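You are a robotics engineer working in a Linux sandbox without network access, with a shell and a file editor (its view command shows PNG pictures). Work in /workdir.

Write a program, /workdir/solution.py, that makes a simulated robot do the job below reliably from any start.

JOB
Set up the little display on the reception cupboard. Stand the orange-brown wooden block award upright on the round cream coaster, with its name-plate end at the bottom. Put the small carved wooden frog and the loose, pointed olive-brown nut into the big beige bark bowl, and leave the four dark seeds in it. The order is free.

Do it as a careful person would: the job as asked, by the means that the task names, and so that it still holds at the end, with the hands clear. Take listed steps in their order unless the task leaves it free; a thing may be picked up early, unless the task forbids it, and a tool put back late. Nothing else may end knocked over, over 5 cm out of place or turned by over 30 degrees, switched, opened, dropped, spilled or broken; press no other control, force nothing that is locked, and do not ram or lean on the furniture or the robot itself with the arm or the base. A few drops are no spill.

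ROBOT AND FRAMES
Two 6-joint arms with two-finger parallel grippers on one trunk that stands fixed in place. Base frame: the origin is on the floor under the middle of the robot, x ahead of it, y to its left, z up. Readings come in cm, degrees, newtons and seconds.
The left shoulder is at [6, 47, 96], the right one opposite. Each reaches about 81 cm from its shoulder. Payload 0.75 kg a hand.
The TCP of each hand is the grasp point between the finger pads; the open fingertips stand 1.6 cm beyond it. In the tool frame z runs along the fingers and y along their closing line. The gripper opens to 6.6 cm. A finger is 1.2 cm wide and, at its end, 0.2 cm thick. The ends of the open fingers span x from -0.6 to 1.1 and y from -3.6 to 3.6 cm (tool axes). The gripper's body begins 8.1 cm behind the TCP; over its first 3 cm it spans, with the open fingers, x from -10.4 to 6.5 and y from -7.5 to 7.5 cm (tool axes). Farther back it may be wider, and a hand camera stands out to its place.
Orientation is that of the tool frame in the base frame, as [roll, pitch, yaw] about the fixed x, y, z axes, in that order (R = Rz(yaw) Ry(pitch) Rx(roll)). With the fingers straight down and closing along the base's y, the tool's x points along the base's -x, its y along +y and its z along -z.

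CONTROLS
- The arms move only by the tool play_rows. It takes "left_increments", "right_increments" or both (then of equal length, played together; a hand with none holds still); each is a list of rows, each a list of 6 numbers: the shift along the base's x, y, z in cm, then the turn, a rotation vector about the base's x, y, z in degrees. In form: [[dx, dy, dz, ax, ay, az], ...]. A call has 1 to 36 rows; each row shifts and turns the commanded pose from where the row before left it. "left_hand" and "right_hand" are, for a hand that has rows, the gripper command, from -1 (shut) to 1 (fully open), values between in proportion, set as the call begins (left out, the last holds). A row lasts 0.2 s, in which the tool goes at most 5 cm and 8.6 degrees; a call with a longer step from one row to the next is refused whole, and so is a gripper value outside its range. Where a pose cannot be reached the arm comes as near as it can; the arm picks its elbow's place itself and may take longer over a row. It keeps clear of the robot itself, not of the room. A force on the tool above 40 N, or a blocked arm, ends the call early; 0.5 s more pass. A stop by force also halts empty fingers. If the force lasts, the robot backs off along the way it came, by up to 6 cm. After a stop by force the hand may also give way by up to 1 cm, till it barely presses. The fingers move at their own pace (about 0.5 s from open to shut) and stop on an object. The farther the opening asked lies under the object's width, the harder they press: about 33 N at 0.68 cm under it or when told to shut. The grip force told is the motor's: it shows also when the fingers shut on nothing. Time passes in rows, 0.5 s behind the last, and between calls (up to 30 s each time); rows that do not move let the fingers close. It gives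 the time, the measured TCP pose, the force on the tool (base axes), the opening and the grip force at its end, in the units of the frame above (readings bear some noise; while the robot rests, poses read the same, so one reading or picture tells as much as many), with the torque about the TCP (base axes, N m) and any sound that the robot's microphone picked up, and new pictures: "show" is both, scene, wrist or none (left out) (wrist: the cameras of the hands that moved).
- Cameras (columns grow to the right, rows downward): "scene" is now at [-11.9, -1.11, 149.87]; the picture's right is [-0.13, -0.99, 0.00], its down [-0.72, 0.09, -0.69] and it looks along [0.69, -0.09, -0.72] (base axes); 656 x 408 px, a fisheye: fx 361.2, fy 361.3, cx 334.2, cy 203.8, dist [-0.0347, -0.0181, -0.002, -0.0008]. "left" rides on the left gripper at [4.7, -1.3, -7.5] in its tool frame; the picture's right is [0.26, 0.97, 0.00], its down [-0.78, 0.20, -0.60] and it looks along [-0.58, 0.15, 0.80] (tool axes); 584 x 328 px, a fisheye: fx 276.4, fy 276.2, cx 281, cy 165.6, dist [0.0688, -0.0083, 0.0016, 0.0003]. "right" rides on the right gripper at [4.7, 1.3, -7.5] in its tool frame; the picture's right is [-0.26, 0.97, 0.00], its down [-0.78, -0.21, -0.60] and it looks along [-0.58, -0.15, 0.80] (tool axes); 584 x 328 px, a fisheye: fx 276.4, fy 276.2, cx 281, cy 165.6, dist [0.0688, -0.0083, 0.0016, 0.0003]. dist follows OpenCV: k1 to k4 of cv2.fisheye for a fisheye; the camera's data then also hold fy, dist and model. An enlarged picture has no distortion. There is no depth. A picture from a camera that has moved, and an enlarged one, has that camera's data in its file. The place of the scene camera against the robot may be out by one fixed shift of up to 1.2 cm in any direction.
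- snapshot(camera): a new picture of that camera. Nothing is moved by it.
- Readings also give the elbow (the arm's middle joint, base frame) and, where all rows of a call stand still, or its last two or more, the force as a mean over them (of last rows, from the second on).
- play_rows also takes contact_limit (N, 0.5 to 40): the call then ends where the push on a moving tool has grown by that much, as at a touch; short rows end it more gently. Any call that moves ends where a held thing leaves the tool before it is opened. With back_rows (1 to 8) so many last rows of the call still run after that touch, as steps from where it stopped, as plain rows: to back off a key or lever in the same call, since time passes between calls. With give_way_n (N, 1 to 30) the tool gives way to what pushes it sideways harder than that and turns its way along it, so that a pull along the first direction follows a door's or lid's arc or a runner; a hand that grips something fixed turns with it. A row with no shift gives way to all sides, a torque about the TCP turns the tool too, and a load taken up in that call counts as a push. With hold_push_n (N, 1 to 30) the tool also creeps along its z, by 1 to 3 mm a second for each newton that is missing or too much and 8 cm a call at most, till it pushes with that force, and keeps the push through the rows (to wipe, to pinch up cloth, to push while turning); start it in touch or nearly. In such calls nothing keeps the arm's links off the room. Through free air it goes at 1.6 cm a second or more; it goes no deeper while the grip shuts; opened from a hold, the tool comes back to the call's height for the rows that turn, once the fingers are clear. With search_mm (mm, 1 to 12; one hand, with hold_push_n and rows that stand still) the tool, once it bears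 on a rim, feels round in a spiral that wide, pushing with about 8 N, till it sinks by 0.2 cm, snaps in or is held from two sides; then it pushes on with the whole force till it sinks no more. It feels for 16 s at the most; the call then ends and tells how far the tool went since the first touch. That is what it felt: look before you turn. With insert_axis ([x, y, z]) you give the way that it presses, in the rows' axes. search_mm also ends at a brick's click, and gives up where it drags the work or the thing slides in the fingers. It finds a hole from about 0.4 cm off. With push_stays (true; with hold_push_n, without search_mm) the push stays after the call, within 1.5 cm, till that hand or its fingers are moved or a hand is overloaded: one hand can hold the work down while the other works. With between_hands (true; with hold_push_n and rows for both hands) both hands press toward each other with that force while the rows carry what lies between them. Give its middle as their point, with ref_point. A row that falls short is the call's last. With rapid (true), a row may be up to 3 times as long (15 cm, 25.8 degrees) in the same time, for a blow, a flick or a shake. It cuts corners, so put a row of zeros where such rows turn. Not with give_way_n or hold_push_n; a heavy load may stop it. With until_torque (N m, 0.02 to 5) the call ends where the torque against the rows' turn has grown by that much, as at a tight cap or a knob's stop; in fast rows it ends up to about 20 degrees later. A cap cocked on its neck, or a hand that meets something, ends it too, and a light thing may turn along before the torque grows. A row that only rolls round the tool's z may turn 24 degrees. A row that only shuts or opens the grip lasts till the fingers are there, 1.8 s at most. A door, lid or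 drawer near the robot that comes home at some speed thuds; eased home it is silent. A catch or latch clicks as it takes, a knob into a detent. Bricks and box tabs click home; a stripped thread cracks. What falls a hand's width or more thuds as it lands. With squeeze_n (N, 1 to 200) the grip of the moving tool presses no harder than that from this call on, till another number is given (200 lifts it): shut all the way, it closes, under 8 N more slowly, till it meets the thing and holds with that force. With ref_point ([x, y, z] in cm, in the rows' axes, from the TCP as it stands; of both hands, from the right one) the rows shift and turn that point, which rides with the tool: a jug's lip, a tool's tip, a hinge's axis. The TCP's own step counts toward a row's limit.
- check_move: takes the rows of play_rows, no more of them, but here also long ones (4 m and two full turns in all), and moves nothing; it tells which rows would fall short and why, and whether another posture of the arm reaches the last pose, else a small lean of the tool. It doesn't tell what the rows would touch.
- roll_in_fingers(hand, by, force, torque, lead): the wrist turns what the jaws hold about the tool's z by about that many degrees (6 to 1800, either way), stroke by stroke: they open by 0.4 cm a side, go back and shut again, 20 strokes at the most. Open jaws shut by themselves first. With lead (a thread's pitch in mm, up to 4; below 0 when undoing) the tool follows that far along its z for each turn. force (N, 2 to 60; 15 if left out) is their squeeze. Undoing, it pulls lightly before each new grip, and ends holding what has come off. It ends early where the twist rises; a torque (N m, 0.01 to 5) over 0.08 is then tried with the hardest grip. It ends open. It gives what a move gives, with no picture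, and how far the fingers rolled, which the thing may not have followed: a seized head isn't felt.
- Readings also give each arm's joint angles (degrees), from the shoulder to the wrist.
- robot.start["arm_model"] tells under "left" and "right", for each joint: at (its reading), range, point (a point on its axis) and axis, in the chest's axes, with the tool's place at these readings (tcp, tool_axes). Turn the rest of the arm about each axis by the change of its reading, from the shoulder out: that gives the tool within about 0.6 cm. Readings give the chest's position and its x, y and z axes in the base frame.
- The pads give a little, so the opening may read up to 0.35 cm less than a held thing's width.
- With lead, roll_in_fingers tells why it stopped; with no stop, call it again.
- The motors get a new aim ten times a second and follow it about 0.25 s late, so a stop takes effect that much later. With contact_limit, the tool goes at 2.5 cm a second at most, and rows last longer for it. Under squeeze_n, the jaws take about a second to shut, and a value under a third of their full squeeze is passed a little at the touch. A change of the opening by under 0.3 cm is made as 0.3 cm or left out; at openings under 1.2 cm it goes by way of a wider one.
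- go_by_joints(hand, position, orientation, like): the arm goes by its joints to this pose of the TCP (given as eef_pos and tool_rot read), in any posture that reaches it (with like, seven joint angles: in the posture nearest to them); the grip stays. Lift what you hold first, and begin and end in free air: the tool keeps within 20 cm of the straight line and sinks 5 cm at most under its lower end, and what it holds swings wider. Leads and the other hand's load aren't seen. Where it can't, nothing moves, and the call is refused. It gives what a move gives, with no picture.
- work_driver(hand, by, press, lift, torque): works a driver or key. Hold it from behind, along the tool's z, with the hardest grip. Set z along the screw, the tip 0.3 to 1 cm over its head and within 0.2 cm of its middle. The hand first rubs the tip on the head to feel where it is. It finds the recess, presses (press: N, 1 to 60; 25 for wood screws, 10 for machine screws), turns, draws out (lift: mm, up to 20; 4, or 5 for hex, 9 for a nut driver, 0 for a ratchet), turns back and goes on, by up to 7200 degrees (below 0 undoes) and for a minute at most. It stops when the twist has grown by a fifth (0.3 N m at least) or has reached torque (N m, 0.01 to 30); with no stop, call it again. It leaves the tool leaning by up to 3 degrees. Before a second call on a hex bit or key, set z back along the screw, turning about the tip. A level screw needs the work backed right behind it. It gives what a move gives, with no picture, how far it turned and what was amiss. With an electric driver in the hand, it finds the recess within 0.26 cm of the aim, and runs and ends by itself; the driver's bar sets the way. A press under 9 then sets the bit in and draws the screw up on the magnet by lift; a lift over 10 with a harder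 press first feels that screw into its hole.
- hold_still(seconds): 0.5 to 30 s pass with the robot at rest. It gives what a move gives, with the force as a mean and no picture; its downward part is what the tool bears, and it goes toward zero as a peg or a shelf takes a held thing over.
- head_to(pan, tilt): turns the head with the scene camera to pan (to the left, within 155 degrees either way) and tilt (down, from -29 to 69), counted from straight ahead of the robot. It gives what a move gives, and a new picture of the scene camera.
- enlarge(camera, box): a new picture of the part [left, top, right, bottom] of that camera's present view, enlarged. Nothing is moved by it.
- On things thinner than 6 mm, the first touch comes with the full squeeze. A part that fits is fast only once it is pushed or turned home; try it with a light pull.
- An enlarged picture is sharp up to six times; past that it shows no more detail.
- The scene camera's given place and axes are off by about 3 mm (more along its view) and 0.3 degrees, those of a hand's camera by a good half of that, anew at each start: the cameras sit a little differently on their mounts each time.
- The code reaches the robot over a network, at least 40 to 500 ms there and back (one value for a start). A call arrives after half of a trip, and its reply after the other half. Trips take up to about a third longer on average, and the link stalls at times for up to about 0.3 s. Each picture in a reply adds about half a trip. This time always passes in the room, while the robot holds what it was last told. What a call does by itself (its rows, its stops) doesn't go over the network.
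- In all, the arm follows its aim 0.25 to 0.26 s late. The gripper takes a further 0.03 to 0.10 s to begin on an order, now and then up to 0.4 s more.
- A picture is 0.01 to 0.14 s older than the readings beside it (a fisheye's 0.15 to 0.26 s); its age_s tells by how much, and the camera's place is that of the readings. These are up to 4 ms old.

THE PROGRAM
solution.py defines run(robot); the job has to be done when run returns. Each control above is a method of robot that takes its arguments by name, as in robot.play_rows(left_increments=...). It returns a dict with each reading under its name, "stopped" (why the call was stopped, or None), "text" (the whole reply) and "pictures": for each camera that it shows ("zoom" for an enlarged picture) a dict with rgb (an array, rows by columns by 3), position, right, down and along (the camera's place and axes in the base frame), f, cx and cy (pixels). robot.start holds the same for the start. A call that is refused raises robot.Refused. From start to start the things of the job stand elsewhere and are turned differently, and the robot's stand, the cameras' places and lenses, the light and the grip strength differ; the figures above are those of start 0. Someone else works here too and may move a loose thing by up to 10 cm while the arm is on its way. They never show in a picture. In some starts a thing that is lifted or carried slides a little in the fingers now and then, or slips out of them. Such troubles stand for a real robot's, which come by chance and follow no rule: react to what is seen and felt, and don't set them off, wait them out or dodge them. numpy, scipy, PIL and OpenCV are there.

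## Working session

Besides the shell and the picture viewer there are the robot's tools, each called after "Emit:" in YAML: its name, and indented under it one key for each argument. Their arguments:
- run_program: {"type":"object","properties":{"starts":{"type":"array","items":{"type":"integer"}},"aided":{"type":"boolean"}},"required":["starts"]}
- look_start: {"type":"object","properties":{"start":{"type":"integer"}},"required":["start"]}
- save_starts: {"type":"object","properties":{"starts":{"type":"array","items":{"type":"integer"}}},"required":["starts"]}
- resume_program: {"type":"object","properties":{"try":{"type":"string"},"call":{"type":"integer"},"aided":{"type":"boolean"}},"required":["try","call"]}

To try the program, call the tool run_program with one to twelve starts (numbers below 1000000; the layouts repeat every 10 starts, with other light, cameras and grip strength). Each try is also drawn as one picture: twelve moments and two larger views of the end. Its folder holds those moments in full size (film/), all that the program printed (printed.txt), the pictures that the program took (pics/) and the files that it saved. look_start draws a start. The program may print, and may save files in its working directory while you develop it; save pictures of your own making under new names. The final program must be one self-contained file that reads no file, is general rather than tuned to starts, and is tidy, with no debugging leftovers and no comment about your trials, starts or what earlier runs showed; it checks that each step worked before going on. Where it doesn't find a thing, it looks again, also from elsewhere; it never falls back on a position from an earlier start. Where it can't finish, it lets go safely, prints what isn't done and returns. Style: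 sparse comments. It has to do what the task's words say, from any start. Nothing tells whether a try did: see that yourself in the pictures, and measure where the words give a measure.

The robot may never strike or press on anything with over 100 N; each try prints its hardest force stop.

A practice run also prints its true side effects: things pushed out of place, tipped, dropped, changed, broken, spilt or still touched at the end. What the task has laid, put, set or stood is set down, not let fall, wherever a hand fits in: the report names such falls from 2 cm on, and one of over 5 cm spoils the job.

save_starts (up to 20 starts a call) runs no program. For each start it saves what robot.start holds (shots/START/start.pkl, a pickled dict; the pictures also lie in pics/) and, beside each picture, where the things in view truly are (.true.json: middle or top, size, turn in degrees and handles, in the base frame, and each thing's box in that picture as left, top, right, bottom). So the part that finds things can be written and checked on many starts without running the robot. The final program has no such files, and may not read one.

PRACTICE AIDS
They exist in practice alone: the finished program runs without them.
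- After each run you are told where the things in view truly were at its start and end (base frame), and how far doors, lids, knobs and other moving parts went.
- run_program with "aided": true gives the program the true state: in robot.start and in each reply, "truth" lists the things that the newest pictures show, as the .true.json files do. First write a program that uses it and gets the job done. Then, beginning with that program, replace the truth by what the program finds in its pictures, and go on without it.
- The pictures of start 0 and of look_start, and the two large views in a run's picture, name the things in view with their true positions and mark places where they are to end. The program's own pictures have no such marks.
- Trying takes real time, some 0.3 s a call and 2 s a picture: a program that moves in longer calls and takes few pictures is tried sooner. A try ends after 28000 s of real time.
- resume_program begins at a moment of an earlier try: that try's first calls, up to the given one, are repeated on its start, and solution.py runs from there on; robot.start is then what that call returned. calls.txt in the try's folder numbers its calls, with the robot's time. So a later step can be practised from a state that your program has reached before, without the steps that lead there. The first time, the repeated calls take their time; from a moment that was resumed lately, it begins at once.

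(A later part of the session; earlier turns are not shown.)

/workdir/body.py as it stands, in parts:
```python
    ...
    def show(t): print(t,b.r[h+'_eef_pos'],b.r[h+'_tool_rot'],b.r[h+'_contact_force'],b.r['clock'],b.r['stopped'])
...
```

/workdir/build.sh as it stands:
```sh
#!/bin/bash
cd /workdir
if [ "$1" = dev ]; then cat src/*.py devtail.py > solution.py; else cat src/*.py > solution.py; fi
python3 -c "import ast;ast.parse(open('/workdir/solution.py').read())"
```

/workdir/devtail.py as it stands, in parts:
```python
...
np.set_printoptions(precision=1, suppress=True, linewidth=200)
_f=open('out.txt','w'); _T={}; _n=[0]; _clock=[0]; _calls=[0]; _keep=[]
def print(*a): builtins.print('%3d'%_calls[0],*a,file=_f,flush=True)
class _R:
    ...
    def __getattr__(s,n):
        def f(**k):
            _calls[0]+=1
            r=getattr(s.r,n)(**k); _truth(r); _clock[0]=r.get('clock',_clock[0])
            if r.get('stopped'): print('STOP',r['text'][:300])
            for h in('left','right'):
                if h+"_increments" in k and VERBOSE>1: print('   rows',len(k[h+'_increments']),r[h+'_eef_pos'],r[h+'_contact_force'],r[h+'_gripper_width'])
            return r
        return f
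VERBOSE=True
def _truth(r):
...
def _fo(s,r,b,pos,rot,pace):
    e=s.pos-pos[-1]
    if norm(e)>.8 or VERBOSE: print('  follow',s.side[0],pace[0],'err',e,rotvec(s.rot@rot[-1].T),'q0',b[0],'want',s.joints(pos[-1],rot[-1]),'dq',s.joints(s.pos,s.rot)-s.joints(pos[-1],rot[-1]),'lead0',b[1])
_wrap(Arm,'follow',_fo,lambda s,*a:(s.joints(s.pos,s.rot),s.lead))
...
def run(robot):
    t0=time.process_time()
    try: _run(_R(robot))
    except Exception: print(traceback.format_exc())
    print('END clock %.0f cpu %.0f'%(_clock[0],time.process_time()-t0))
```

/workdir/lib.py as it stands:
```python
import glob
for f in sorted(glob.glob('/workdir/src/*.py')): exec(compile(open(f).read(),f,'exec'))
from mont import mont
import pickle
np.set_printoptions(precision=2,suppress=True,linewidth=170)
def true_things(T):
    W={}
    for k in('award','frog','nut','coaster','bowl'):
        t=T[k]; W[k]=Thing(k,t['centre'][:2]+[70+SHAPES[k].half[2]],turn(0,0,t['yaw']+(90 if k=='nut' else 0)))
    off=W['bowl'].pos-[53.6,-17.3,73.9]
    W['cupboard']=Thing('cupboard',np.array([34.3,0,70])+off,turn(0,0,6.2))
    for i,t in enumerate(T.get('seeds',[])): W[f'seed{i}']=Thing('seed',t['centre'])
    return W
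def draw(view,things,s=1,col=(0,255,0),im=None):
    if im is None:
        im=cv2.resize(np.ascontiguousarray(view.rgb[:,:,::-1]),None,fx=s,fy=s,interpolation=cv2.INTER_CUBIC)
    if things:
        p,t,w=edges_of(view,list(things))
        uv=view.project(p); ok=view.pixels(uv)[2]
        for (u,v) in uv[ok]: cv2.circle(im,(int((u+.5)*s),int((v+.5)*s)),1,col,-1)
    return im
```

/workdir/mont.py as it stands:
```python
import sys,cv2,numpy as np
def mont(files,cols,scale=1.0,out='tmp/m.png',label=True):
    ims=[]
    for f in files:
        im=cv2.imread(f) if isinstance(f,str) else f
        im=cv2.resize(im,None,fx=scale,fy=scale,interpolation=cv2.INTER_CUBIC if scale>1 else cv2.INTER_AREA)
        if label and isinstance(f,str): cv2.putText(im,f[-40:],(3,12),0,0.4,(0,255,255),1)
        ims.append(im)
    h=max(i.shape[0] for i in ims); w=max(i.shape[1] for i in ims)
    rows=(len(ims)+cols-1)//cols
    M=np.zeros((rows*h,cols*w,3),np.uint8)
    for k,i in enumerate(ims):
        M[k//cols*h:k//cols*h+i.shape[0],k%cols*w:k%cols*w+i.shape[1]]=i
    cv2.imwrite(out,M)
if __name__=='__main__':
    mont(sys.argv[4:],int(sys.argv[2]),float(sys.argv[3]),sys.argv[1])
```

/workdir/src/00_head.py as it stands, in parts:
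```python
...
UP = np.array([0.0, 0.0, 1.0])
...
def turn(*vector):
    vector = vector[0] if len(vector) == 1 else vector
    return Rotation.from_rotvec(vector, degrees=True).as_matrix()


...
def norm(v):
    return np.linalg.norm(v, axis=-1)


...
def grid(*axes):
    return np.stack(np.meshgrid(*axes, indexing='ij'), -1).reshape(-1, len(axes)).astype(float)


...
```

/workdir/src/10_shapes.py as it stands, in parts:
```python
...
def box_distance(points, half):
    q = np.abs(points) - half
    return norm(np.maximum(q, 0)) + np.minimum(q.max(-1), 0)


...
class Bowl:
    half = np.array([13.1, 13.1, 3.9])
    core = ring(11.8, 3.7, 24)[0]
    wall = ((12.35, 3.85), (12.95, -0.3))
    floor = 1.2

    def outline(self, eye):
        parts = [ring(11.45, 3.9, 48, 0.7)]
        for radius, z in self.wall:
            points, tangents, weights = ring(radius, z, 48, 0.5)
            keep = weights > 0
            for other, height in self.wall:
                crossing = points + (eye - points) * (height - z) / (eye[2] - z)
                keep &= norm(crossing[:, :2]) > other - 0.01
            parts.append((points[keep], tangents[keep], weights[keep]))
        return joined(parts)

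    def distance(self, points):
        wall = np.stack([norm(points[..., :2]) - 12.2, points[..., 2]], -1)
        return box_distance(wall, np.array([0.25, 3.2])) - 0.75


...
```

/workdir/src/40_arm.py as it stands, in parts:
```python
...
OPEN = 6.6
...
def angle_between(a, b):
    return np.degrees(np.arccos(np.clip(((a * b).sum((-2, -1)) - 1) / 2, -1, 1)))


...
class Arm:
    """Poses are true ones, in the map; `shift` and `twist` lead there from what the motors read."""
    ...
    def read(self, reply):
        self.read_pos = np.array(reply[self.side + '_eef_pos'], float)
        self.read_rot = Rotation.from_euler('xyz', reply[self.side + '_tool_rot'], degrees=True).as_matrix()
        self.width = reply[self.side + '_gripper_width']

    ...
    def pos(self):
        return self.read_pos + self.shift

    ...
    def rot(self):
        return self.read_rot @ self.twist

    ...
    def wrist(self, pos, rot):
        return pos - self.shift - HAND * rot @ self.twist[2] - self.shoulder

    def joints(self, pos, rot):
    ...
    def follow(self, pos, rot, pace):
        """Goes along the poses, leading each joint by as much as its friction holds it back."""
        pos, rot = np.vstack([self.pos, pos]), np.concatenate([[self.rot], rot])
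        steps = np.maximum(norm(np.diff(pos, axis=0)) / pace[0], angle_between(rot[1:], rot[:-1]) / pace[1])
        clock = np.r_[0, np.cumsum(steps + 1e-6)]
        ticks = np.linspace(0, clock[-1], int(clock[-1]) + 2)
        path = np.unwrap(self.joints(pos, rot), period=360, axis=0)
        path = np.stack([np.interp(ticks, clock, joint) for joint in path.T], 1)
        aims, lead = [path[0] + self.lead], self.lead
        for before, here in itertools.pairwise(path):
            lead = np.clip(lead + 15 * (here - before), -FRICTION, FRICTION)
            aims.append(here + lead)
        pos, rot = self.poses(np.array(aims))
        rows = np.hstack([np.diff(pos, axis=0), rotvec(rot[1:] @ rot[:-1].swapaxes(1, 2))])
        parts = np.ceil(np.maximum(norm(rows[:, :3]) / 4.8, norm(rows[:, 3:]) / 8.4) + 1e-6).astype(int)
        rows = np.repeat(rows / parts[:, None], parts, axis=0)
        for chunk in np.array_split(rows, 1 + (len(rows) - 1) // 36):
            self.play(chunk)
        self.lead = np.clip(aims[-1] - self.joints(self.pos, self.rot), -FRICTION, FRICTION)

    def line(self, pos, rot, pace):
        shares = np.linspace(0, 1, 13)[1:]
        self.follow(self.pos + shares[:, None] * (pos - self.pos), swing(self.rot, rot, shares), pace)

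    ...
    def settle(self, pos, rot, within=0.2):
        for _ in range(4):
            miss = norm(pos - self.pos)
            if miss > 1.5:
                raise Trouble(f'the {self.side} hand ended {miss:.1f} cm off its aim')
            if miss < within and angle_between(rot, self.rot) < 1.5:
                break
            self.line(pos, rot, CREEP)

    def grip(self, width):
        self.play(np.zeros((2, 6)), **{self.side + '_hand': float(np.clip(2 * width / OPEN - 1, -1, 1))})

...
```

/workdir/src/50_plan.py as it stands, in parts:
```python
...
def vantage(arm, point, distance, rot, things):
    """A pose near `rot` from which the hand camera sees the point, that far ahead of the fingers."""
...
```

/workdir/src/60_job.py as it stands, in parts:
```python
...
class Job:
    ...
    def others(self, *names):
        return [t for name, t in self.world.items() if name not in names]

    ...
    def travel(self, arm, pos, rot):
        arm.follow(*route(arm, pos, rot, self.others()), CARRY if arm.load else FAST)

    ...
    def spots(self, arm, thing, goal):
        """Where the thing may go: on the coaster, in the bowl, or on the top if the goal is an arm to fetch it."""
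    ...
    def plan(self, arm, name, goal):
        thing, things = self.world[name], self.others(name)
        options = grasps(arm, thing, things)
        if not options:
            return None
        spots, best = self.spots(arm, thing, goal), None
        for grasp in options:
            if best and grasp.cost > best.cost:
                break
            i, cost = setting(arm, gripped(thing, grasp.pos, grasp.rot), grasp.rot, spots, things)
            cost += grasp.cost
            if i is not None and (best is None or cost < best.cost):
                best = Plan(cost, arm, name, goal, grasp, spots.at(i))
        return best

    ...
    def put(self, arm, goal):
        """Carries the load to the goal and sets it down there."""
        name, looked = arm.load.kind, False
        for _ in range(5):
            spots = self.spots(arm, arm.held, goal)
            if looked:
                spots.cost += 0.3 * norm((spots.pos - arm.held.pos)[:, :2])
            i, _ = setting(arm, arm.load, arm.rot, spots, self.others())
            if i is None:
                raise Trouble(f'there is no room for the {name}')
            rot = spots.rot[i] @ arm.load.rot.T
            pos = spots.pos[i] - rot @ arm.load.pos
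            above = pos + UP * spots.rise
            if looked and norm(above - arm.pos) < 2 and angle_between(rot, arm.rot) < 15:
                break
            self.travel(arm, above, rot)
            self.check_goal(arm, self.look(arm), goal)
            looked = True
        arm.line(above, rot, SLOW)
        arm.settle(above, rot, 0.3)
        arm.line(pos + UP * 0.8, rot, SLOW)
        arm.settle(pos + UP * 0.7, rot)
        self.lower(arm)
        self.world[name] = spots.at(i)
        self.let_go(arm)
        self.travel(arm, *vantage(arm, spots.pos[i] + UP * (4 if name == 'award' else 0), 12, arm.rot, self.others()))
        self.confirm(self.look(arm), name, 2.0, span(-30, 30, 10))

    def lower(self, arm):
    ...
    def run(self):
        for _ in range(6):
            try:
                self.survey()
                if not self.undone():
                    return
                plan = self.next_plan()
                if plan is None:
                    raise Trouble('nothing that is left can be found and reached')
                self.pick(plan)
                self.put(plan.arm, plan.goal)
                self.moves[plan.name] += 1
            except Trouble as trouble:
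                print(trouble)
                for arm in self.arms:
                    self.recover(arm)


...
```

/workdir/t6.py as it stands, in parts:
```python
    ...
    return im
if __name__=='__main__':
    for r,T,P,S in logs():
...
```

View /workdir/tmp/a.png

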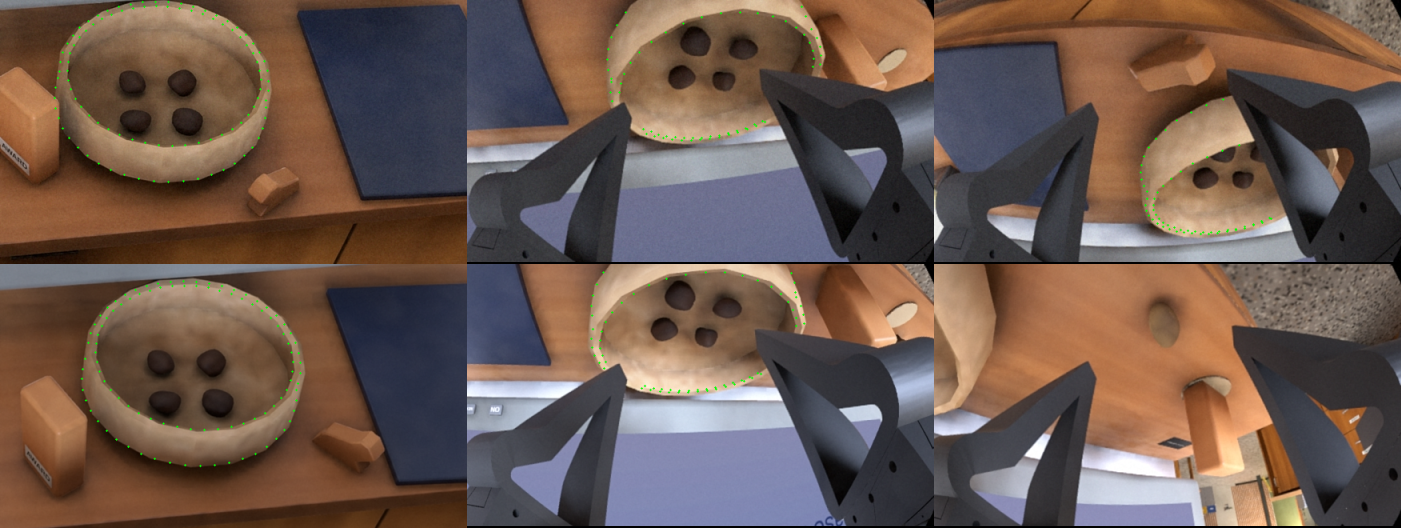

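```bash
cd /workdir && python3 - <<'EOF'
s=open('src/10_shapes.py').read()
s=s.replace("(12.95, -0.3))","(13.0, -0.7))")
s=s.replace("""        wall = np.stack([norm(points[..., :2]) - 12.2, points[..., 2]], -1)
        return box_distance(wall, np.array([0.25, 3.2])) - 0.75
""","""        out, z = norm(points[..., :2]) - 12.2, points[..., 2]
        taper = (out > 0) * 0.15 * np.clip(z + 0.7, 0, 4.6)
        return box_distance(np.stack([out + taper, z], -1), np.array([0.25, 3.2])) - 0.75
""")
open('src/10_shapes.py','w').write(s)
s=open('src/40_arm.py').read()
s=s.replace("""        steps = np.maximum(norm(np.diff(pos, axis=0)) / pace[0], angle_between(rot[1:], rot[:-1]) / pace[1])
        clock = np.r_[0, np.cumsum(steps + 1e-6)]
        ticks = np.linspace(0, clock[-1], int(clock[-1]) + 2)
        path = np.unwrap(self.joints(pos, rot), period=360, axis=0)
        path = np.stack([np.interp(ticks, clock, joint) for joint in path.T], 1)
""","""        path = np.unwrap(self.joints(pos, rot), period=360, axis=0)
        steps = np.max([norm(np.diff(pos, axis=0)) / pace[0], angle_between(rot[1:], rot[:-1]) / pace[1],
                        np.abs(np.diff(path, axis=0)).max(1) / pace[1]], 0)
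        clock = np.r_[0, np.cumsum(steps + 1e-6)]
        count = int(clock[-1] + min(clock[-1], 2)) + 1
        speeds = np.minimum(np.minimum(np.arange(1, count + 1) / 2, np.arange(count, 0, -1) / 4), 1)
        ticks = np.r_[0, np.cumsum(speeds), speeds.sum()] * clock[-1] / speeds.sum()
        path = np.stack([np.interp(ticks, clock, joint) for joint in path.T], 1)
""")
open('src/40_arm.py','w').write(s)
s=open('src/60_job.py').read()
s=s.replace("""        self.travel(arm, *vantage(arm, spots.pos[i] + UP * (4 if name == 'award' else 0), 12, arm.rot, self.others()))
""","""        self.travel(arm, *vantage(arm, spots.pos[i] + UP * (4 if name == 'award' else 0), 12, arm.rot, self.others()))
        arm.grip(OPEN)
""")
s=s.replace("range(6):","range(8):")
s=s.replace("""            cost += grasp.cost
            if i is not None and (best is None or cost < best.cost):""","""            cost += grasp.cost + 0.25 * (angle_between(grasp.rot, arm.rot) / 90) ** 2
            if i is not None and (best is None or cost < best.cost):""")
open('src/60_job.py','w').write(s)
s=open('devtail.py').read()
s=s.replace("            if r.get('stopped')","            if n=='play_rows': _L.append((k,{a:b for a,b in r.items() if a not in('pictures','text','truth')}))\n            if r.get('stopped')")
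s=s.replace("_keep=[]","_keep=[]; _L=[]",1).replace("    print('END clock","    pickle.dump(({a:b for a,b in robot.start.items() if a!='pictures'},_L),open('moves.pkl','wb'))\n    print('END clock").replace("VERBOSE=True","VERBOSE=False")
s=s.replace("'q0',b[0],'want',s.joints(pos[-1],rot[-1]),","").replace(",'lead0',b[1]","")
open('devtail.py','w').write(s)
EOF
sed -i 's/if miss > 1.5:/if miss > 2.5:/' src/40_arm.py; ./build.sh dev
```

```text
(no output)
```

Emit:
run_program:
  starts: [0,2,5,7]
  aided: true

```text
start 0: the program ran to its end; ended at 340 s after 177 calls; force stops 1, the hardest at 40 N; side effects: none; picture: runs/010_start0/film.png
truly, at the start (base frame, cm): gum block award middle [49.7, 2.5, 76.2], turned -140.0 degrees; coaster middle [49.2, 26.3, 70.2], turned -100.0 degrees; wooden frog middle [43.9, -26.0, 72.5], turned 128.0 degrees; paperbark bowl middle [57.2, -13.8, 73.9], turned -135.0 degrees; bunya nut middle [57.2, 19.0, 71.2], turned -95.0 degrees; black bean seed middle [54.0, -10.6, 72.5], turned 75.0 degrees; black bean seed middle [54.0, -17.0, 72.5], turned -135.0 degrees; black bean seed middle [60.4, -10.6, 72.5], turned 5.0 degrees; black bean seed middle [60.4, -17.0, 72.5], turned -65.0 degrees
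truly, at the end (base frame, cm): gum block award middle [49.2, 26.1, 76.7], turned -139.0 degrees; coaster middle [49.3, 26.4, 70.2], turned -100.0 degrees; wooden frog middle [57.5, -20.6, 73.7], turned 139.0 degrees; paperbark bowl middle [57.2, -13.9, 73.9], turned -135.0 degrees; bunya nut middle [56.4, -7.5, 72.4], turned -67.0 degrees
truly, parts that move: map cupboard door turns from 0 (shut) to 100 (open) degrees: 0 at the start, 0 to 0 on the way, 0 at the end; leaflet cupboard door turns from 0 (shut) to 100 (open) degrees: 0 at the start, 0 to 0 on the way, 0 at the end; screen standby key slides from 0 (shut) to 3 (open) mm: -0 at the start, -0 to -0 on the way, -0 at the end; screen next key slides from 0 (shut) to 3 (open) mm: -0 at the start, -0 to -0 on the way, -0 at the end

start 2: the program ran to its end; ended at 204 s after 93 calls; force stops 0; side effects: none; picture: runs/010_start2/film.png
truly, at the start (base frame, cm): gum block award middle [42.9, 4.0, 76.2], turned 2.0 degrees; coaster middle [44.1, 26.7, 70.2], turned -21.0 degrees; wooden frog middle [44.4, -34.9, 72.5], turned -135.0 degrees; paperbark bowl middle [53.6, -17.3, 73.9], turned -135.0 degrees; bunya nut middle [55.7, 22.4, 71.2], turned 50.0 degrees; black bean seed middle [50.5, -14.1, 72.5], turned 75.0 degrees; black bean seed middle [50.4, -20.5, 72.5], turned -135.0 degrees; black bean seed middle [56.8, -14.2, 72.5], turned 5.0 degrees; black bean seed middle [56.8, -20.5, 72.5], turned -65.0 degrees
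truly, at the end (base frame, cm): gum block award middle [42.9, 4.0, 76.2], turned 2.0 degrees; coaster middle [44.2, 26.7, 70.2], turned -21.0 degrees; wooden frog middle [44.4, -34.9, 72.5], turned -135.0 degrees; paperbark bowl middle [53.6, -17.3, 73.9], turned -135.0 degrees; bunya nut middle [54.7, 20.8, 71.2], turned 63.0 degrees; business card middle [60.2, 40.0, 70.1], turned -85.0 degrees; black bean seed middle [50.5, -14.1, 72.5], turned 75.0 degrees; black bean seed middle [56.8, -14.2, 72.5], turned 5.0 degrees; black bean seed middle [50.4, -20.5, 72.5], turned -135.0 degrees
truly, parts that move: map cupboard door turns from 0 (shut) to 100 (open) degrees: 0 at the start, 0 to 0 on the way, 0 at the end

start 5: the program ran to its end; ended at 305 s after 157 calls; force stops 0; side effects: none; picture: runs/010_start5/film.png
truly, at the start (base frame, cm): gum block award middle [46.3, 3.2, 76.2], turned 117.0 degrees; coaster middle [47.5, 23.5, 70.2], turned -159.0 degrees; wooden frog middle [44.0, -30.1, 72.5], turned -44.0 degrees; paperbark bowl middle [57.2, -20.9, 73.9], turned -135.0 degrees; bunya nut middle [53.6, 6.8, 71.2], turned -100.0 degrees; black bean seed middle [54.0, -17.7, 72.5], turned 75.0 degrees; black bean seed middle [54.0, -24.0, 72.5], turned -135.0 degrees; black bean seed middle [60.4, -17.7, 72.5], turned 5.0 degrees; black bean seed middle [60.4, -24.1, 72.5], turned -65.0 degrees
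truly, at the end (base frame, cm): gum block award middle [47.6, 23.9, 76.7], turned 117.0 degrees; coaster middle [47.5, 23.5, 70.2], turned -159.0 degrees; wooden frog middle [58.3, -27.6, 73.7], turned -40.0 degrees; paperbark bowl middle [57.2, -20.9, 73.9], turned -135.0 degrees; bunya nut middle [49.6, -20.5, 72.4], turned -89.0 degrees
truly, parts that move: map cupboard door turns from 0 (shut) to 100 (open) degrees: 0 at the start, 0 to 0 on the way, 0 at the end; leaflet cupboard door turns from 0 (shut) to 100 (open) degrees: 0 at the start, 0 to 0 on the way, 0 at the end; screen standby key slides from 0 (shut) to 3 (open) mm: -0 at the start, -0 to -0 on the way, -0 at the end; screen next key slides from 0 (shut) to 3 (open) mm: -0 at the start, -0 to -0 on the way, -0 at the end

start 7: the program ran to its end; ended at 253 s after 133 calls; force stops 1, the hardest at 40 N; side effects: none; picture: runs/010_start7/film.png
truly, at the start (base frame, cm): gum block award middle [44.2, 6.2, 76.2], turned 65.0 degrees; coaster middle [39.5, 13.9, 70.2], turned -52.0 degrees; wooden frog middle [41.6, -33.3, 72.5], turned 36.0 degrees; paperbark bowl middle [53.6, -17.3, 73.9], turned -135.0 degrees; bunya nut middle [55.6, 7.0, 71.2], turned 11.0 degrees; black bean seed middle [50.5, -20.5, 72.5], turned -135.0 degrees; black bean seed middle [50.5, -14.1, 72.5], turned 75.0 degrees; black bean seed middle [56.8, -20.5, 72.5], turned -65.0 degrees; black bean seed middle [56.8, -14.2, 72.5], turned 5.0 degrees
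truly, at the end (base frame, cm): gum block award middle [40.3, 13.5, 76.7], turned 65.0 degrees; coaster middle [39.6, 14.3, 70.2], turned -47.0 degrees; wooden frog middle [47.3, -17.6, 73.7], turned 36.0 degrees; paperbark bowl middle [53.6, -17.3, 73.9], turned -135.0 degrees; bunya nut middle [53.4, -24.2, 72.4], turned -6.0 degrees
truly, parts that move: leaflet cupboard door turns from 0 (shut) to 100 (open) degrees: 0 at the start, 0 to 0 on the way, 0 at the end; screen standby key slides from 0 (shut) to 3 (open) mm: -0 at the start, -0 to -0 on the way, -0 at the end; screen next key slides from 0 (shut) to 3 (open) mm: -0 at the start, -0 to -0 on the way, -0 at the end
```

```bash
cd /workdir && cat > show.sh <<'EOF'
#!/bin/bash
# show.sh dir [exclude regex]
sed 's/  */ /g; s/\[ /[/g; s/\([ [-]\)0\./\1./g' $1/out.txt | grep -Ev "^ *[0-9]* (${2:-look|follow|settle|confirm|load})" | cut -c1-${3:-210}
EOF
chmod +x show.sh; for s in 0 2 5 7; do echo == $s; ./show.sh runs/010_start$s "look|follow|settle|confirm|load|SURVEY"; done
```

```text
== 0
 5 PLAN left nut left c1.0 g0.7 lean-32 tilt0 o5.4 [46.4 10.4 71.2]
 15 STOP clock: 31.4
left_eef_pos: [56.89, 19.15, 71.85]
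left_tool_rot: [-179.0, 32.9, 177.2]
left_contact_force: [.7, -.7, -.4]
left_mean force: [-15.74, 9.72, 13.75]
left_wrist_torque: [.24, -.07, -.04]
left_gripper_width: 3.09
left_finger_force: .0
left_joint angles: [33.9, 51.6, .0, 83.7, -46.1, 
 15 the left arm was stopped: stopped in row 1 (left hand): the force on the tool passed its limit at 40 N (the readings are from after the stop); the commanded pose is now the measured one
 20 PLAN left nut left c1.2 g0.9 lean-32 tilt0 o5.4 [48.8 10.6 71.2]
 30 shut 2.55 hand moved [.1 . . ]
 40 lower [.2 -.1 -.8] calls 4 base z 69.96
 48 PLAN left award coaster c1.9 g1.9 lean-8 tilt-12 o6.6 [49.3 25.7 76.8]
 63 shut 4.05 hand moved [. .1 .1]
 77 lower [. . -.] calls 2 base z 71.42
 85 PLAN left nut right c1.2 g0.0 lean0 tilt0 o5.4 [44.4 5.1 71.2]
 95 shut 2.38 hand moved [. -.1 -.1]
109 lower [-.1 -.1 -.4] calls 3 base z 70.26
117 PLAN right nut bowl c1.2 g0.9 lean-32 tilt-0 o5.4 [56.1 -6.6 72.4]
127 shut 2.52 hand moved [-. . .]
139 lower [.1 .1 -.1] calls 2 base z 71.69
147 PLAN right frog bowl c0.4 g0.3 lean-16 tilt0 o5.1 [57.8 -21.2 73.7]
157 shut 2.28 hand moved [. -. -.]
169 lower [.1 -.1 -.2] calls 2 base z 71.71
177 END clock 339 cpu 44
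== 2
 5 PLAN left nut right c5.3 g3.4 lean-40 tilt0 o5.7 [40.5 -4.8 71.2]
 19 shut 2.64 hand moved [-.1 .2 -.1]
 21 the left hand finds no clear way
 23 lower [. -. .] calls 2 base z 72.07
 28 PLAN left nut right c4.4 g1.7 lean40 tilt0 o5.7 [38.8 10.1 71.2]
 39 shut 2.64 hand moved [. -.1 -. ]
 41 the left hand finds no clear way
 43 lower [. -.1 . ] calls 2 base z 70.89
 48 PLAN left nut right c3.7 g1.8 lean-32 tilt5 o5.4 [38.8 10.1 71.2]
 51 the nut is not where it was seen
 56 PLAN left nut right c3.8 g1.9 lean-32 tilt0 o5.7 [38.8 10.1 71.2]
 59 the nut is not where it was seen
 64 PLAN left nut right c3.8 g1.9 lean-32 tilt0 o5.7 [38.8 10.1 71.2]
 67 the nut is not where it was seen
 72 PLAN left nut right c3.7 g1.8 lean-32 tilt0 o5.7 [38.8 10.1 71.2]
 75 the nut is not where it was seen
 80 PLAN left nut right c3.8 g1.9 lean-32 tilt0 o5.7 [38.8 10.1 71.2]
 83 the nut is not where it was seen
 88 PLAN left nut right c3.8 g1.9 lean-32 tilt-0 o5.7 [38.8 10.1 71.2]
 91 the nut is not where it was seen
 93 END clock 204 cpu 44
== 5
 8 PLAN left award coaster c0.3 g0.2 lean-8 tilt0 o6.6 [47.8 23.7 76.8]
 17 shut 3.97 hand moved [.1 -. . ]
 27 lower [.1 -.1 -.8] calls 4 base z 70.48
 35 PLAN left nut right c1.2 g0.4 lean-24 tilt0 o5.4 [44.1 -2.3 71.2]
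 46 shut 2.64 hand moved [.1 .1 -. ]
 61 lower [.1 -.1 -.9] calls 4 base z 69.82
 69 PLAN right nut bowl c0.6 g0.3 lean16 tilt0 o5.4 [49.9 -21.4 72.4]
 83 shut 2.58 hand moved [-. -. .]
 98 lower [. . -.3] calls 3 base z 71.57
103 the nut is not where it was seen
117 PLAN right frog bowl c3.6 g3.2 lean-32 tilt5 o4.0 [58.3 -27.4 73.7]
127 shut 2.29 hand moved [. . -.]
138 lower [.2 .1 -1.1] calls 5 base z 71.06
155 nothing that is left can be found and reached
157 END clock 303 cpu 47
== 7
 5 PLAN left award coaster c0.2 g0.0 lean8 tilt0 o6.6 [40.6 14.4 76.7]
 19 shut 3.96 hand moved [. . .]
 30 STOP clock: 58.7
left_eef_pos: [40.14, 13.66, 82.27]
left_tool_rot: [-178.0, -3.4, -114.8]
left_contact_force: [-.4, -.3, 2.6]
left_wrist_torque: [-.14, -.02, .01]
left_gripper_width: 3.96
left_finger_force: 32.8
left_joint angles: [43.3, 32.7, .0, 89.2, 3.2, 55.2, 106.7]
left_elbow: [21.4, 32.51, 
 30 the left arm was stopped: stopped in row 6 (left hand): the force on the tool passed its limit at 40 N (the readings are from after the stop); the commanded pose is now the measured one
 32 lower [.1 -.1 . ] calls 2 base z 72.56
 37 PLAN left nut right c4.6 g4.1 lean-32 tilt5 o6.0 [42.4 -4.9 71.2]
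 51 shut 2.62 hand moved [-.7 -.6 -.1]
 64 lower [.1 -.1 .1] calls 1 base z 70.69
 72 PLAN right nut bowl c0.2 g0.1 lean8 tilt0 o5.4 [46.8 -16. 72.4]
 84 shut 2.57 hand moved [-. -. .]
 96 lower [.1 .2 -.9] calls 4 base z 70.97
104 PLAN right frog bowl c0.4 g0.2 lean16 tilt-0 o5.1 [47.2 -16.9 73.7]
114 shut 2.29 hand moved [. . -.]
125 lower [-. . -.9] calls 4 base z 71.17
133 END clock 253 cpu 41
```

```bash
cd /workdir && cat > fr.py <<'EOF'
from lib import *
import sys
class R: pass
def load(dirs):
    D=[]
    for d in dirs:
        st,L=pickle.load(open(d+'/moves.pkl','rb')); R.start=st
        for h in('left','right'):
            a=Arm(R,h); cp,cr=a.pos,a.rot; ok=True; seg=0
            for k,r in L:
                if h+'_increments' not in k: continue
                q0=a.joints(a.pos,a.rot); c0=a.joints(cp,cr); C=[]
                for row in k[h+'_increments']:
                    cp=cp+row[:3]; cr=turn(row[3:])@cr; C.append(a.joints(cp,cr))
                a.read(r); q=a.joints(a.pos,a.rot)
                if r['stopped']: break
                D.append(dict(run=d,h=h,q=q,q0=q0,c=C[-1],c0=c0,C=np.array(C),w=a.width,reach=norm((a.pos-a.shoulder)[:2]),wr=norm(a.wrist(a.pos,a.rot)[:2]),F=np.array(r[h+'_contact_force']),z=a.pos[2],grip=h+'_hand' in k))
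    return D
if __name__=='__main__':
    D=load(sorted(glob.glob(sys.argv[1])))
    import matplotlib; matplotlib.use('Agg'); import matplotlib.pyplot as plt
    fig,ax=plt.subplots(2,4,figsize=(17,8)); 
    for i,h in enumerate(('left','right')):
        for jj,j in enumerate((0,1,2,4)):
            for d in D:
                if d['h']!=h or d['grip']: continue
                C=np.vstack([d['c0'],d['C']])[:,j]; last=C[-1]-C[max(-4,-len(C))]; moved=d['q'][j]-d['q0'][j]
                if abs(moved)<.25: col='0.7'
                else: col='r' if last>0 else 'b'
                ax[i,jj].plot(d['wr'],d['c'][j]-d['q'][j],'x' if 3.7<d['w']<4.1 else '.',color=col)
            ax[i,jj].set_title(h+' J%d'%(j+1)); ax[i,jj].grid()
    plt.tight_layout(); plt.savefig('tmp/a.png',dpi=80)
EOF
python3 fr.py 'runs/010_*'
```

```text
Traceback (most recent call last):
  File "/workdir/fr.py", line 21, in <module>
    import matplotlib; matplotlib.use('Agg'); import matplotlib.pyplot as plt
    ^^^^^^^^^^^^^^^^^
ModuleNotFoundError: No module named 'matplotlib'
```

```bash
cd /workdir && python3 - <<'EOF'
s=open('fr.py').read()
a=s.index("    import matplotlib")
s=s[:a]+'''    ims=[]
    for h in('left','right'):
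        for j in(0,1,2,4):
            im=np.full((400,350,3),255,np.uint8); f=lambda x,y:(int((x-20)*8+20),int(200-y*55))
            for y in range(-3,4): cv2.line(im,f(20,y),f(60,y),(200,200,200),1); cv2.putText(im,str(y),f(17.6,y),0,.4,0)
            for x in range(20,61,10): cv2.putText(im,str(x),f(x-1,-3.5),0,.4,0)
            cv2.putText(im,h+' J%d'%(j+1),(30,15),0,.5,0)
            for d in D:
                if d['h']!=h or d['grip']: continue
                C=np.vstack([d['c0'],d['C']])[:,j]; last=C[-1]-C[max(-5,-len(C))]; moved=d['q'][j]-d['q0'][j]
                col=(170,170,170) if abs(moved)<.25 else (0,0,255) if last>0 else (255,0,0)
                cv2.circle(im,f(d['wr'],d['c'][j]-d['q'][j]),4 if 3.9<d['w']<4.1 else 2,col,1 if 3.9<d['w']<4.1 else -1)
            ims.append(im)
    mont(ims,4,1,'tmp/a.png')
'''
open('fr.py','w').write(s)
EOF
python3 fr.py 'runs/010_*'
cat > mv.py <<'EOF'
import pickle,sys,numpy as np
np.set_printoptions(precision=2,suppress=True,linewidth=200)
st,L=pickle.load(open(sys.argv[1]+'/moves.pkl','rb'))
for k,r in L:
    if float(sys.argv[2])<=r['clock']<=float(sys.argv[3]):
        h='left' if 'left_increments' in k else 'right'; R=np.array(k[h+'_increments'])
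        print(r['clock'],h[0],len(R),R.sum(0)[:3],k.get(h+'_hand',''),r[h+'_eef_pos'],'F',r[h+'_contact_force'],r.get(h+'_mean force',''),r[h+'_gripper_width'],(r['stopped'] or '')[:20])
EOF
python3 mv.py runs/010_start0 20 33; python3 mv.py runs/010_start7 44 62; ./show.sh runs/010_start7 look | sed -n 2,22p
```

```text
22.8 l 5 [ 3.93  0.01 -5.47]  [52.47, 18.68, 76.04] F [-11.8, 8.4, 6.2]  6.6 
25.1 l 2 [0. 0. 0.] 0.6363636363636365 [52.64, 18.61, 76.14] F [-5.7, 4.5, 6.1] [-8.14, 5.05, 6.51] 5.41 
26.8 l 5 [ 1.72  0.16 -0.74]  [54.06, 18.9, 75.41] F [-12.0, 7.4, 6.4]  5.41 
29.1 l 8 [ 2.3  -0.05 -3.5 ]  [56.35, 18.85, 71.87] F [-13.6, 8.1, 8.7]  5.41 
30.4 l 3 [ 0.16  0.01 -0.27]  [56.61, 18.73, 71.87] F [-15.6, 8.6, 13.2]  5.41 
31.4 l 2 [0. 0. 0.] -1.0 [56.89, 19.15, 71.85] F [0.7, -0.7, -0.4] [-15.74, 9.72, 13.75] 3.09 stopped in row 1 (le
32.8 l 2 [0. 0. 0.] 0.30000000000000004 [57.01, 19.16, 71.93] F [7.7, -3.9, -1.7] [5.32, -3.16, -1.47] 4.28 
46.6 l 12 [-4.91  8.05  1.11]  [39.79, 14.03, 82.44] F [14.2, -14.7, -4.5]  4.16 
48.3 l 3 [-0.15  0.15 -1.3 ]  [39.87, 13.97, 82.42] F [11.2, -9.7, 7.0]  3.96 
50.2 l 6 [ 0.14 -0.14 -0.37]  [39.89, 13.94, 82.43] F [-11.5, 10.3, 3.6]  3.96 
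52.0 l 6 [-0.18  0.03 -0.66]  [39.97, 13.87, 82.4] F [-11.4, 11.0, 9.3]  3.96 
53.8 l 6 [-0.39  0.37 -0.82]  [39.98, 13.82, 82.38] F [7.1, -7.4, 18.1]  3.96 
55.6 l 6 [-0.2   0.23 -0.6 ]  [39.99, 13.8, 82.36] F [1.7, -0.5, 21.0]  3.96 
57.0 l 4 [-0.19  0.23 -1.28]  [40.08, 13.73, 82.36] F [-0.1, 0.3, 32.2]  3.96 
58.7 l 8 [-0.31  0.33 -1.38]  [40.14, 13.66, 82.27] F [-0.4, -0.3, 2.6]  3.96 stopped in row 6 (le
59.7 l 2 [ 0.    0.   -0.35]  [40.14, 13.66, 82.27] F [-3.3, 1.7, 5.9]  3.96 
60.8 l 2 [ 0.    0.   -0.35]  [40.26, 13.54, 82.31] F [1.3, -1.9, 5.9]  3.96 
 5 PLAN left award coaster c0.2 g0.0 lean8 tilt0 o6.6 [40.6 14.4 76.7]
 8 confirm award [45.2 6.4 76.2] y66 s0.68 moved [. -.1 . ]
 10 confirm award [45.2 6.5 76.2] y66 s0.58 moved [. . -.]
 15 settle [.1 -.3 .2] -> [-.1 .2 -.4] .4 calls 4
 16 follow l .9 err [-. -. 1.2] [-.9 -.9 .4] dq [-. -2.1 1.7 . -.8 -.5]
 18 settle [-. -. 1.5] -> [-. -. .] .3 calls 2
 19 shut 3.96 hand moved [. . .]
 20 follow l .9 err [-.1 .2 -1.2] [.7 .7 . ] dq [. 1.3 -.2 . -.2 -. ]
 21 load award d [. -.1 .1] [-.3 -1.3 -. ] w 3.96 at [45.1 6.6 76.7] true [44.2, 6.3, 76.9] 2
 23 load award d [-.2 . . ] [.5 -1.5 .2] w 4.16 at [40.8 14.5 79. ] true [39.7, 14.1, 76.8] 1
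 28 settle [.1 -.1 .6] -> [.2 -.2 .6] .9 calls 4
 29 follow l .9 err [.3 -.3 1.3] [-1. -.9 -.1] dq [. -1.4 -.4 -.2 .4 .3]
 30 STOP clock: 58.7
left_eef_pos: [40.14, 13.66, 82.27]
left_tool_rot: [-178.0, -3.4, -114.8]
left_contact_force: [-.4, -.3, 2.6]
left_wrist_torque: [-.14, -.02, .01]
left_gripper_width: 3.96
left_finger_force: 32.8
left_joint angles: [43.3, 32.7, .0, 89.2, 3.2, 55.2, 106.7]
left_elbow: [21.4, 32.51, 
```

View /workdir/tmp/a.png

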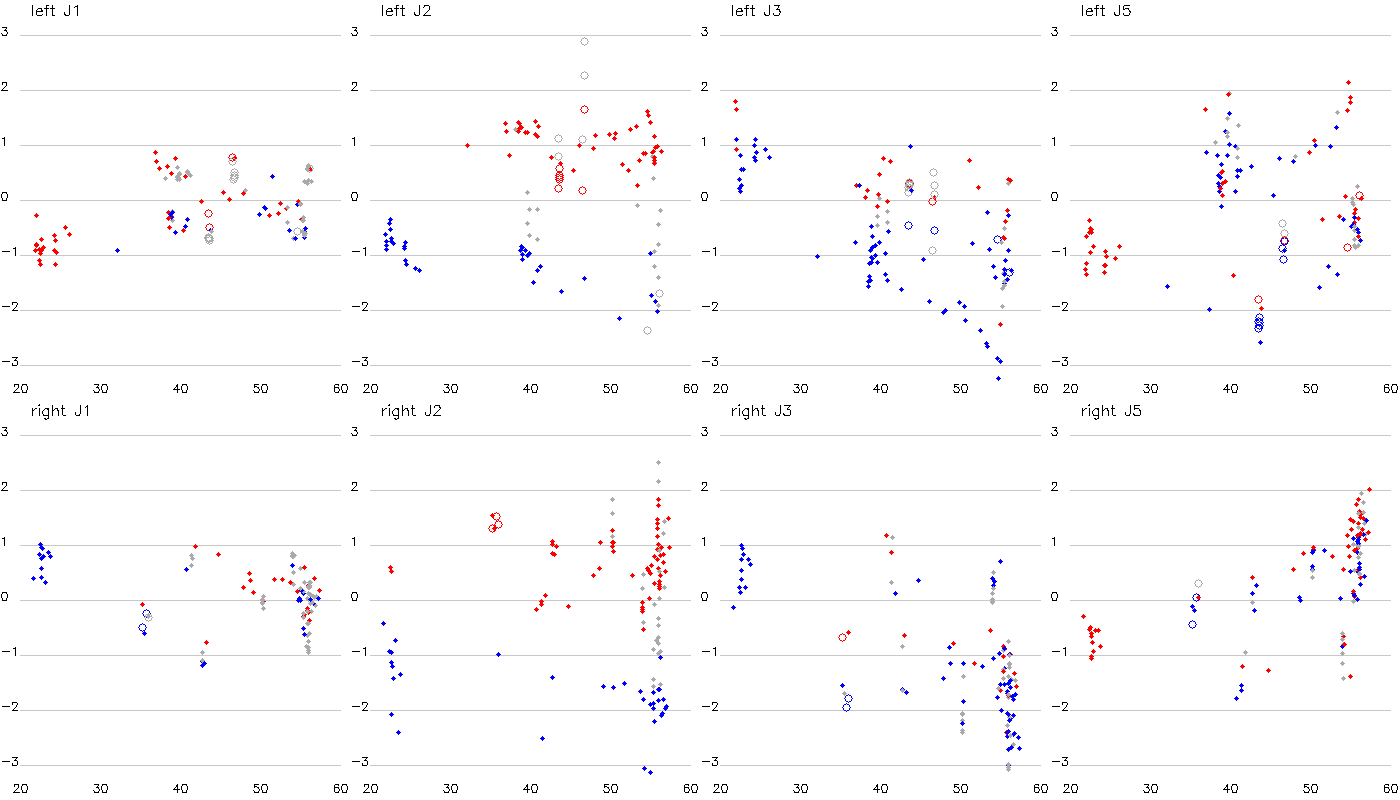

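```bash
cd /workdir && cat > fr2.py <<'EOF'
from fr import *
D=load(sorted(glob.glob(sys.argv[1])))
def dirn(d,j):
    C=np.vstack([d['c0'],d['C']])[:,j]; C=np.unwrap(C,period=360); m=(d['q'][j]-d['q0'][j]+180)%360-180
    st=np.diff(C); st=st[np.abs(st)>1e-3]
    if abs(m)<.3 or len(st)==0 or np.sign(st[-1])!=np.sign(m) or (np.sign(st[-4:])!=np.sign(m)).any(): return 0
    return np.sign(m)
for j in range(6):
    out=[]
    for i,a in enumerate(D):
        if a['grip'] or not dirn(a,j): continue
        for b in D[i+1:i+5]:
            if b['run']!=a['run'] or b['h']!=a['h'] or b['grip'] or np.abs(b['q']-a['q'])[:3].max()>9 or np.abs(b['q']-a['q']).max()>15: continue
            if dirn(b,j)==-dirn(a,j):
                e=lambda d:(d['c'][j]-d['q'][j]+180)%360-180
                out.append((a['wr'],(e(a)-e(b))*dirn(a,j)/2,a['run'][-1],a['h'][0])); break
    o=np.array([x[:2] for x in out]); s='J%d'%(j+1)
    for lo,hi in((30,43),(43,52),(52,60)):
        k=o[(o[:,0]>lo)&(o[:,0]<=hi),1]
        if len(k): s+=' | %d n%d %s'%(lo,len(k),np.percentile(k,[15,50,85]))
    print(s)
    if j==1:
        for r in sorted(set(x[2:] for x in out)): print('   ',r,[(int(x[0]),round(float(x[1]),1)) for x in out if x[2:]==r])
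EOF
python3 fr2.py 'runs/010_*'; python3 mont.py tmp/a.png 3 0.8 runs/010_start2/v0{21,41,51,59}_look.jpg runs/010_start7/v023_look.jpg runs/010_start5/v103_look.jpg runs/010_start0/v010_look.jpg $(ls runs/010_start5/v1[01]*look.jpg | sed -n 2,3p); ./show.sh runs/010_start5 "follow|settle|load|look" | sed -n 14,40p | cut -c1-170
```

```text
J1 | 30 n1 [0.2 0.2 0.2] | 43 n1 [0.19 0.19 0.19] | 52 n6 [0.15 0.18 0.22]
J2 | 30 n22 [1.11 1.17 1.25] | 43 n2 [1.44 1.48 1.52] | 52 n23 [1.24 1.33 1.54]
    ('0', 'r') [(56, 1.5), (56, 1.5), (57, 1.5), (56, 1.3), (56, 1.3), (42, 1.1), (42, 1.2), (42, 1.2)]
    ('2', 'l') [(40, 1.4), (41, 1.3), (38, 1.1), (39, 1.2), (38, 1.2), (39, 1.2), (38, 1.1), (39, 1.1), (38, 1.1), (38, 1.1), (38, 1.1), (38, 1.1), (38, 1.2)]
    ('5', 'l') [(54, 1.3), (55, 1.2), (55, 1.3), (55, 1.3)]
    ('5', 'r') [(55, 1.3), (55, 1.4), (55, 1.6), (55, 1.6), (56, 1.5), (56, 1.5), (35, 1.1), (35, 1.2), (36, 1.2), (50, 1.4)]
    ('7', 'l') [(55, 1.6), (46, 1.5)]
    ('7', 'r') [(56, 1.3), (55, 1.2), (55, 1.3), (55, 1.2), (55, 1.3), (56, 1.2), (41, 1.3), (41, 1.2), (41, 1.2), (54, 1.5)]
J3 | 30 n10 [0.34 0.52 0.63] | 43 n3 [0.27 0.3  0.45] | 52 n28 [-0.    0.3   0.57]
J4 | 30 n12 [-0.12  0.    0.18] | 43 n5 [0.06 0.2  0.31] | 52 n11 [0.02 0.07 0.11]
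J5 | 30 n21 [-0.04  0.15  0.24] | 43 n8 [0.01 0.08 0.13] | 52 n28 [-0.01  0.18  0.39]
J6 | 30 n16 [-0.18  0.04  0.24] | 43 n4 [-0.09  0.15  0.2 ] | 52 n15 [-0.01  0.11  0.29]
 66 confirm nut [44.2 -2.3 71.2] y-71 s0.59 moved [. . .]
 69 SURVEY t=122 seeds 4 [('b', .81), ('a', .82), ('f', .76), ('n', .68), ('n', .65)]
 69 PLAN right nut bowl c0.6 g0.3 lean16 tilt0 o5.4 [49.9 -21.4 72.4]
 72 confirm nut [44.2 -2.3 71.2] y-73 s0.36 moved [. . .]
 74 confirm nut [44.2 -2.3 71.2] y-75 s0.59 moved [. . .]
 83 shut 2.58 hand moved [-. -. .]
 98 lower [. . -.3] calls 3 base z 71.57
103 the nut is not where it was seen
117 SURVEY t=221 nut [46.1 21.2 71.2] y-38 s0.42 tilt180 seeds 4 [('b', .81), ('a', .82), ('f', .77)]
117 PLAN right frog bowl c3.6 g3.2 lean-32 tilt5 o4.0 [58.3 -27.4 73.7]
120 confirm frog [44.1 -29.6 72.5] y-44 s0.56 moved [-.1 . -. ]
122 confirm frog [44.1 -29.6 72.5] y-42 s0.47 moved [. -. -.]
127 shut 2.29 hand moved [. . -.]
138 lower [.2 .1 -1.1] calls 5 base z 71.06
143 confirm frog [58.3 -27.3 73.7] y-40 s0.70 moved [. . -.]
155 SURVEY t=303 nut [46.3 21.1 71.2] y-27 s0.41 tilt180 seeds 4 [('b', .81), ('a', .8), ('n', .0)]
155 nothing that is left can be found and reached
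157 SURVEY t=303 nut [52.2 -20.3 72.4] y-103 s0.48 tilt180 seeds 4 [('b', .81), ('a', .81), ('n', .22)]
157 END clock 303 cpu 47
```

View /workdir/tmp/a.png

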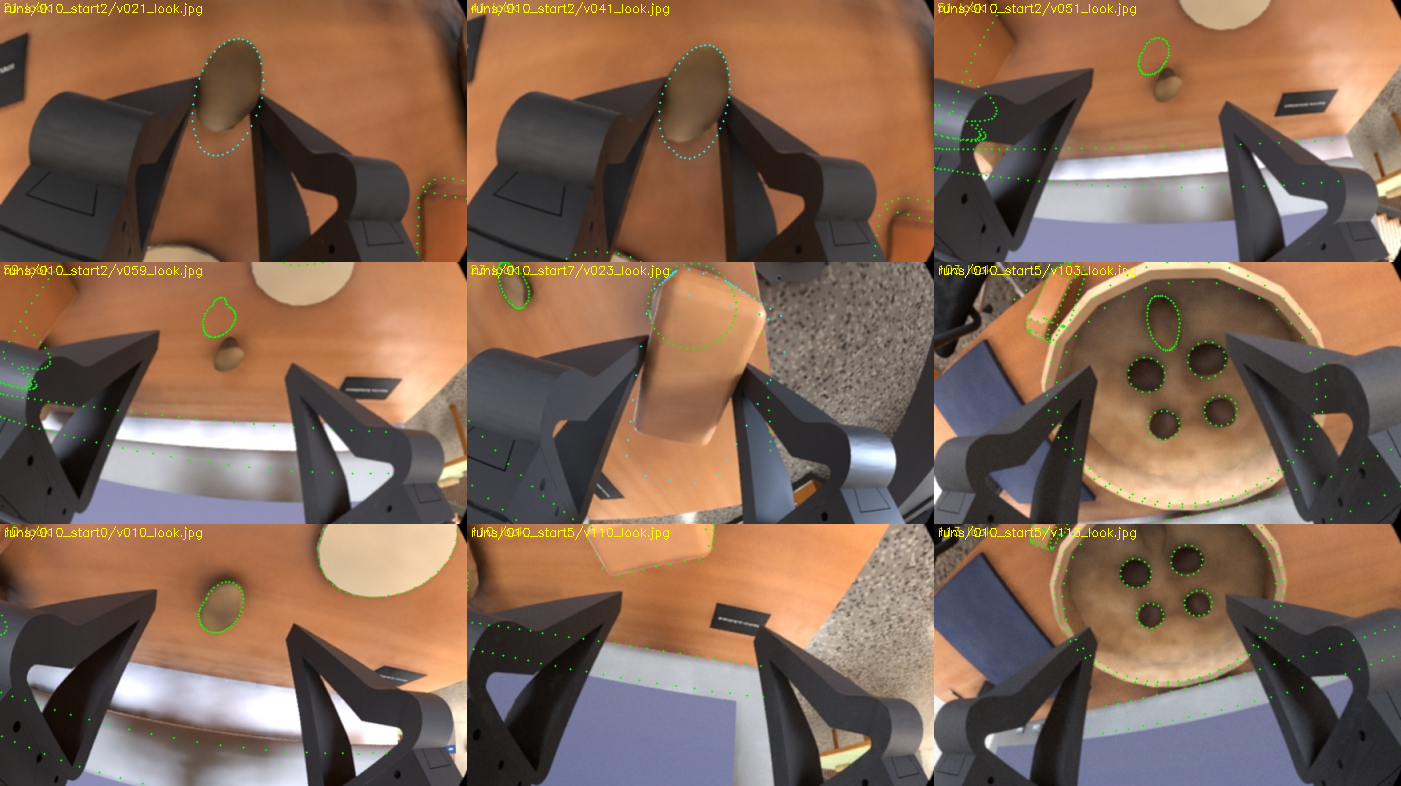

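```bash
cd /workdir && ./show.sh runs/010_start2 "follow|settle|SURV" | sed -n 1,16p | cut -c1-150; ls runs/010_start5/pics/*right.png | tr '\n' ' ' | sed 's/runs.010_start5.pics.//g'; grep -n snapshot runs/010_start5/calls.txt | cut -d: -f2 | cut -d' ' -f1 | tr '\n' ' '; cat runs/010_start5/pics/000_right.json | head -c 400
```

```text
 5 PLAN left nut right c5.3 g3.4 lean-40 tilt0 o5.7 [40.5 -4.8 71.2]
 8 look l sc0.49 d [2.1 .5 .2] [-5. -1.6 5.9] cal [2.1 .5 .2] [-2.1 -5.4 -5.4]
 8 confirm nut [55.3 21.6 71.2] y139 s0.61 moved [.3 -.6 -. ]
 11 look l sc0.51 d [.2 1.1 . ] [-.1 -.2 1.3] cal [2.3 1.6 .2] [-1.2 -5.2 -6.5]
 11 confirm nut [55.4 21.6 71.2] y134 s0.71 moved [.1 -. -. ]
 19 shut 2.64 hand moved [-.1 .2 -.1]
 21 load nut d [.2 -. .1] [-2.7 .3 1.7] w 2.64 at [55.8 21.5 73.3] true [55.9, 22.2, 73.2] 1
 21 look l sc0.00 d [-. -. -.] [-. -. -.] cal [2.3 1.6 .2] [-1.2 -5.2 -6.5]
 21 the left hand finds no clear way
 23 lower [. -. .] calls 2 base z 72.07
 28 PLAN left nut right c4.4 g1.7 lean40 tilt0 o5.7 [38.8 10.1 71.2]
 31 look l sc0.73 d [-1.4 .4 .2] [.1 1.7 1.6] cal [.9 2. .5] [-.8 -7.2 -7.6]
 31 confirm nut [54.5 20.8 71.2] y-22 s0.74 moved [-.3 .1 . ]
 33 look l sc0.71 d [.2 .3 .1] [-.6 -.3 .8] cal [1.1 2.3 .6] [-.6 -6.8 -8.6]
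 33 confirm nut [54.6 20.9 71.2] y-27 s0.68 moved [. .1 -. ]
 39 shut 2.64 hand moved [. -.1 -. ]
000_right.png 091_right.png 094_right.png 107_right.png 109_right.png 112_right.png 128_right.png 140_right.png 148_right.png 151_right.png 158_right.png 161_right.png 174_right.png 183_right.png 7 11 13 19 21 32 38 40 48 50 66 72 74 85 87 89 103 110 113 116 120 122 129 131 143 148 151 154 {"position": [27.42, -13.58, 112.44], "right": [0.2534, 0.9673, -0.0113], "down": [0.7809, -0.1977, 0.5925], "along": [0.5709, -0.159, -0.8055], "f": 276.4, "cx": 281.0, "cy": 165.6, "fy": 276.2, "dist": [0.0688, -0.0083, 0.0016, 0.0003], "model": "fisheye", "age_s": 0.162}
```

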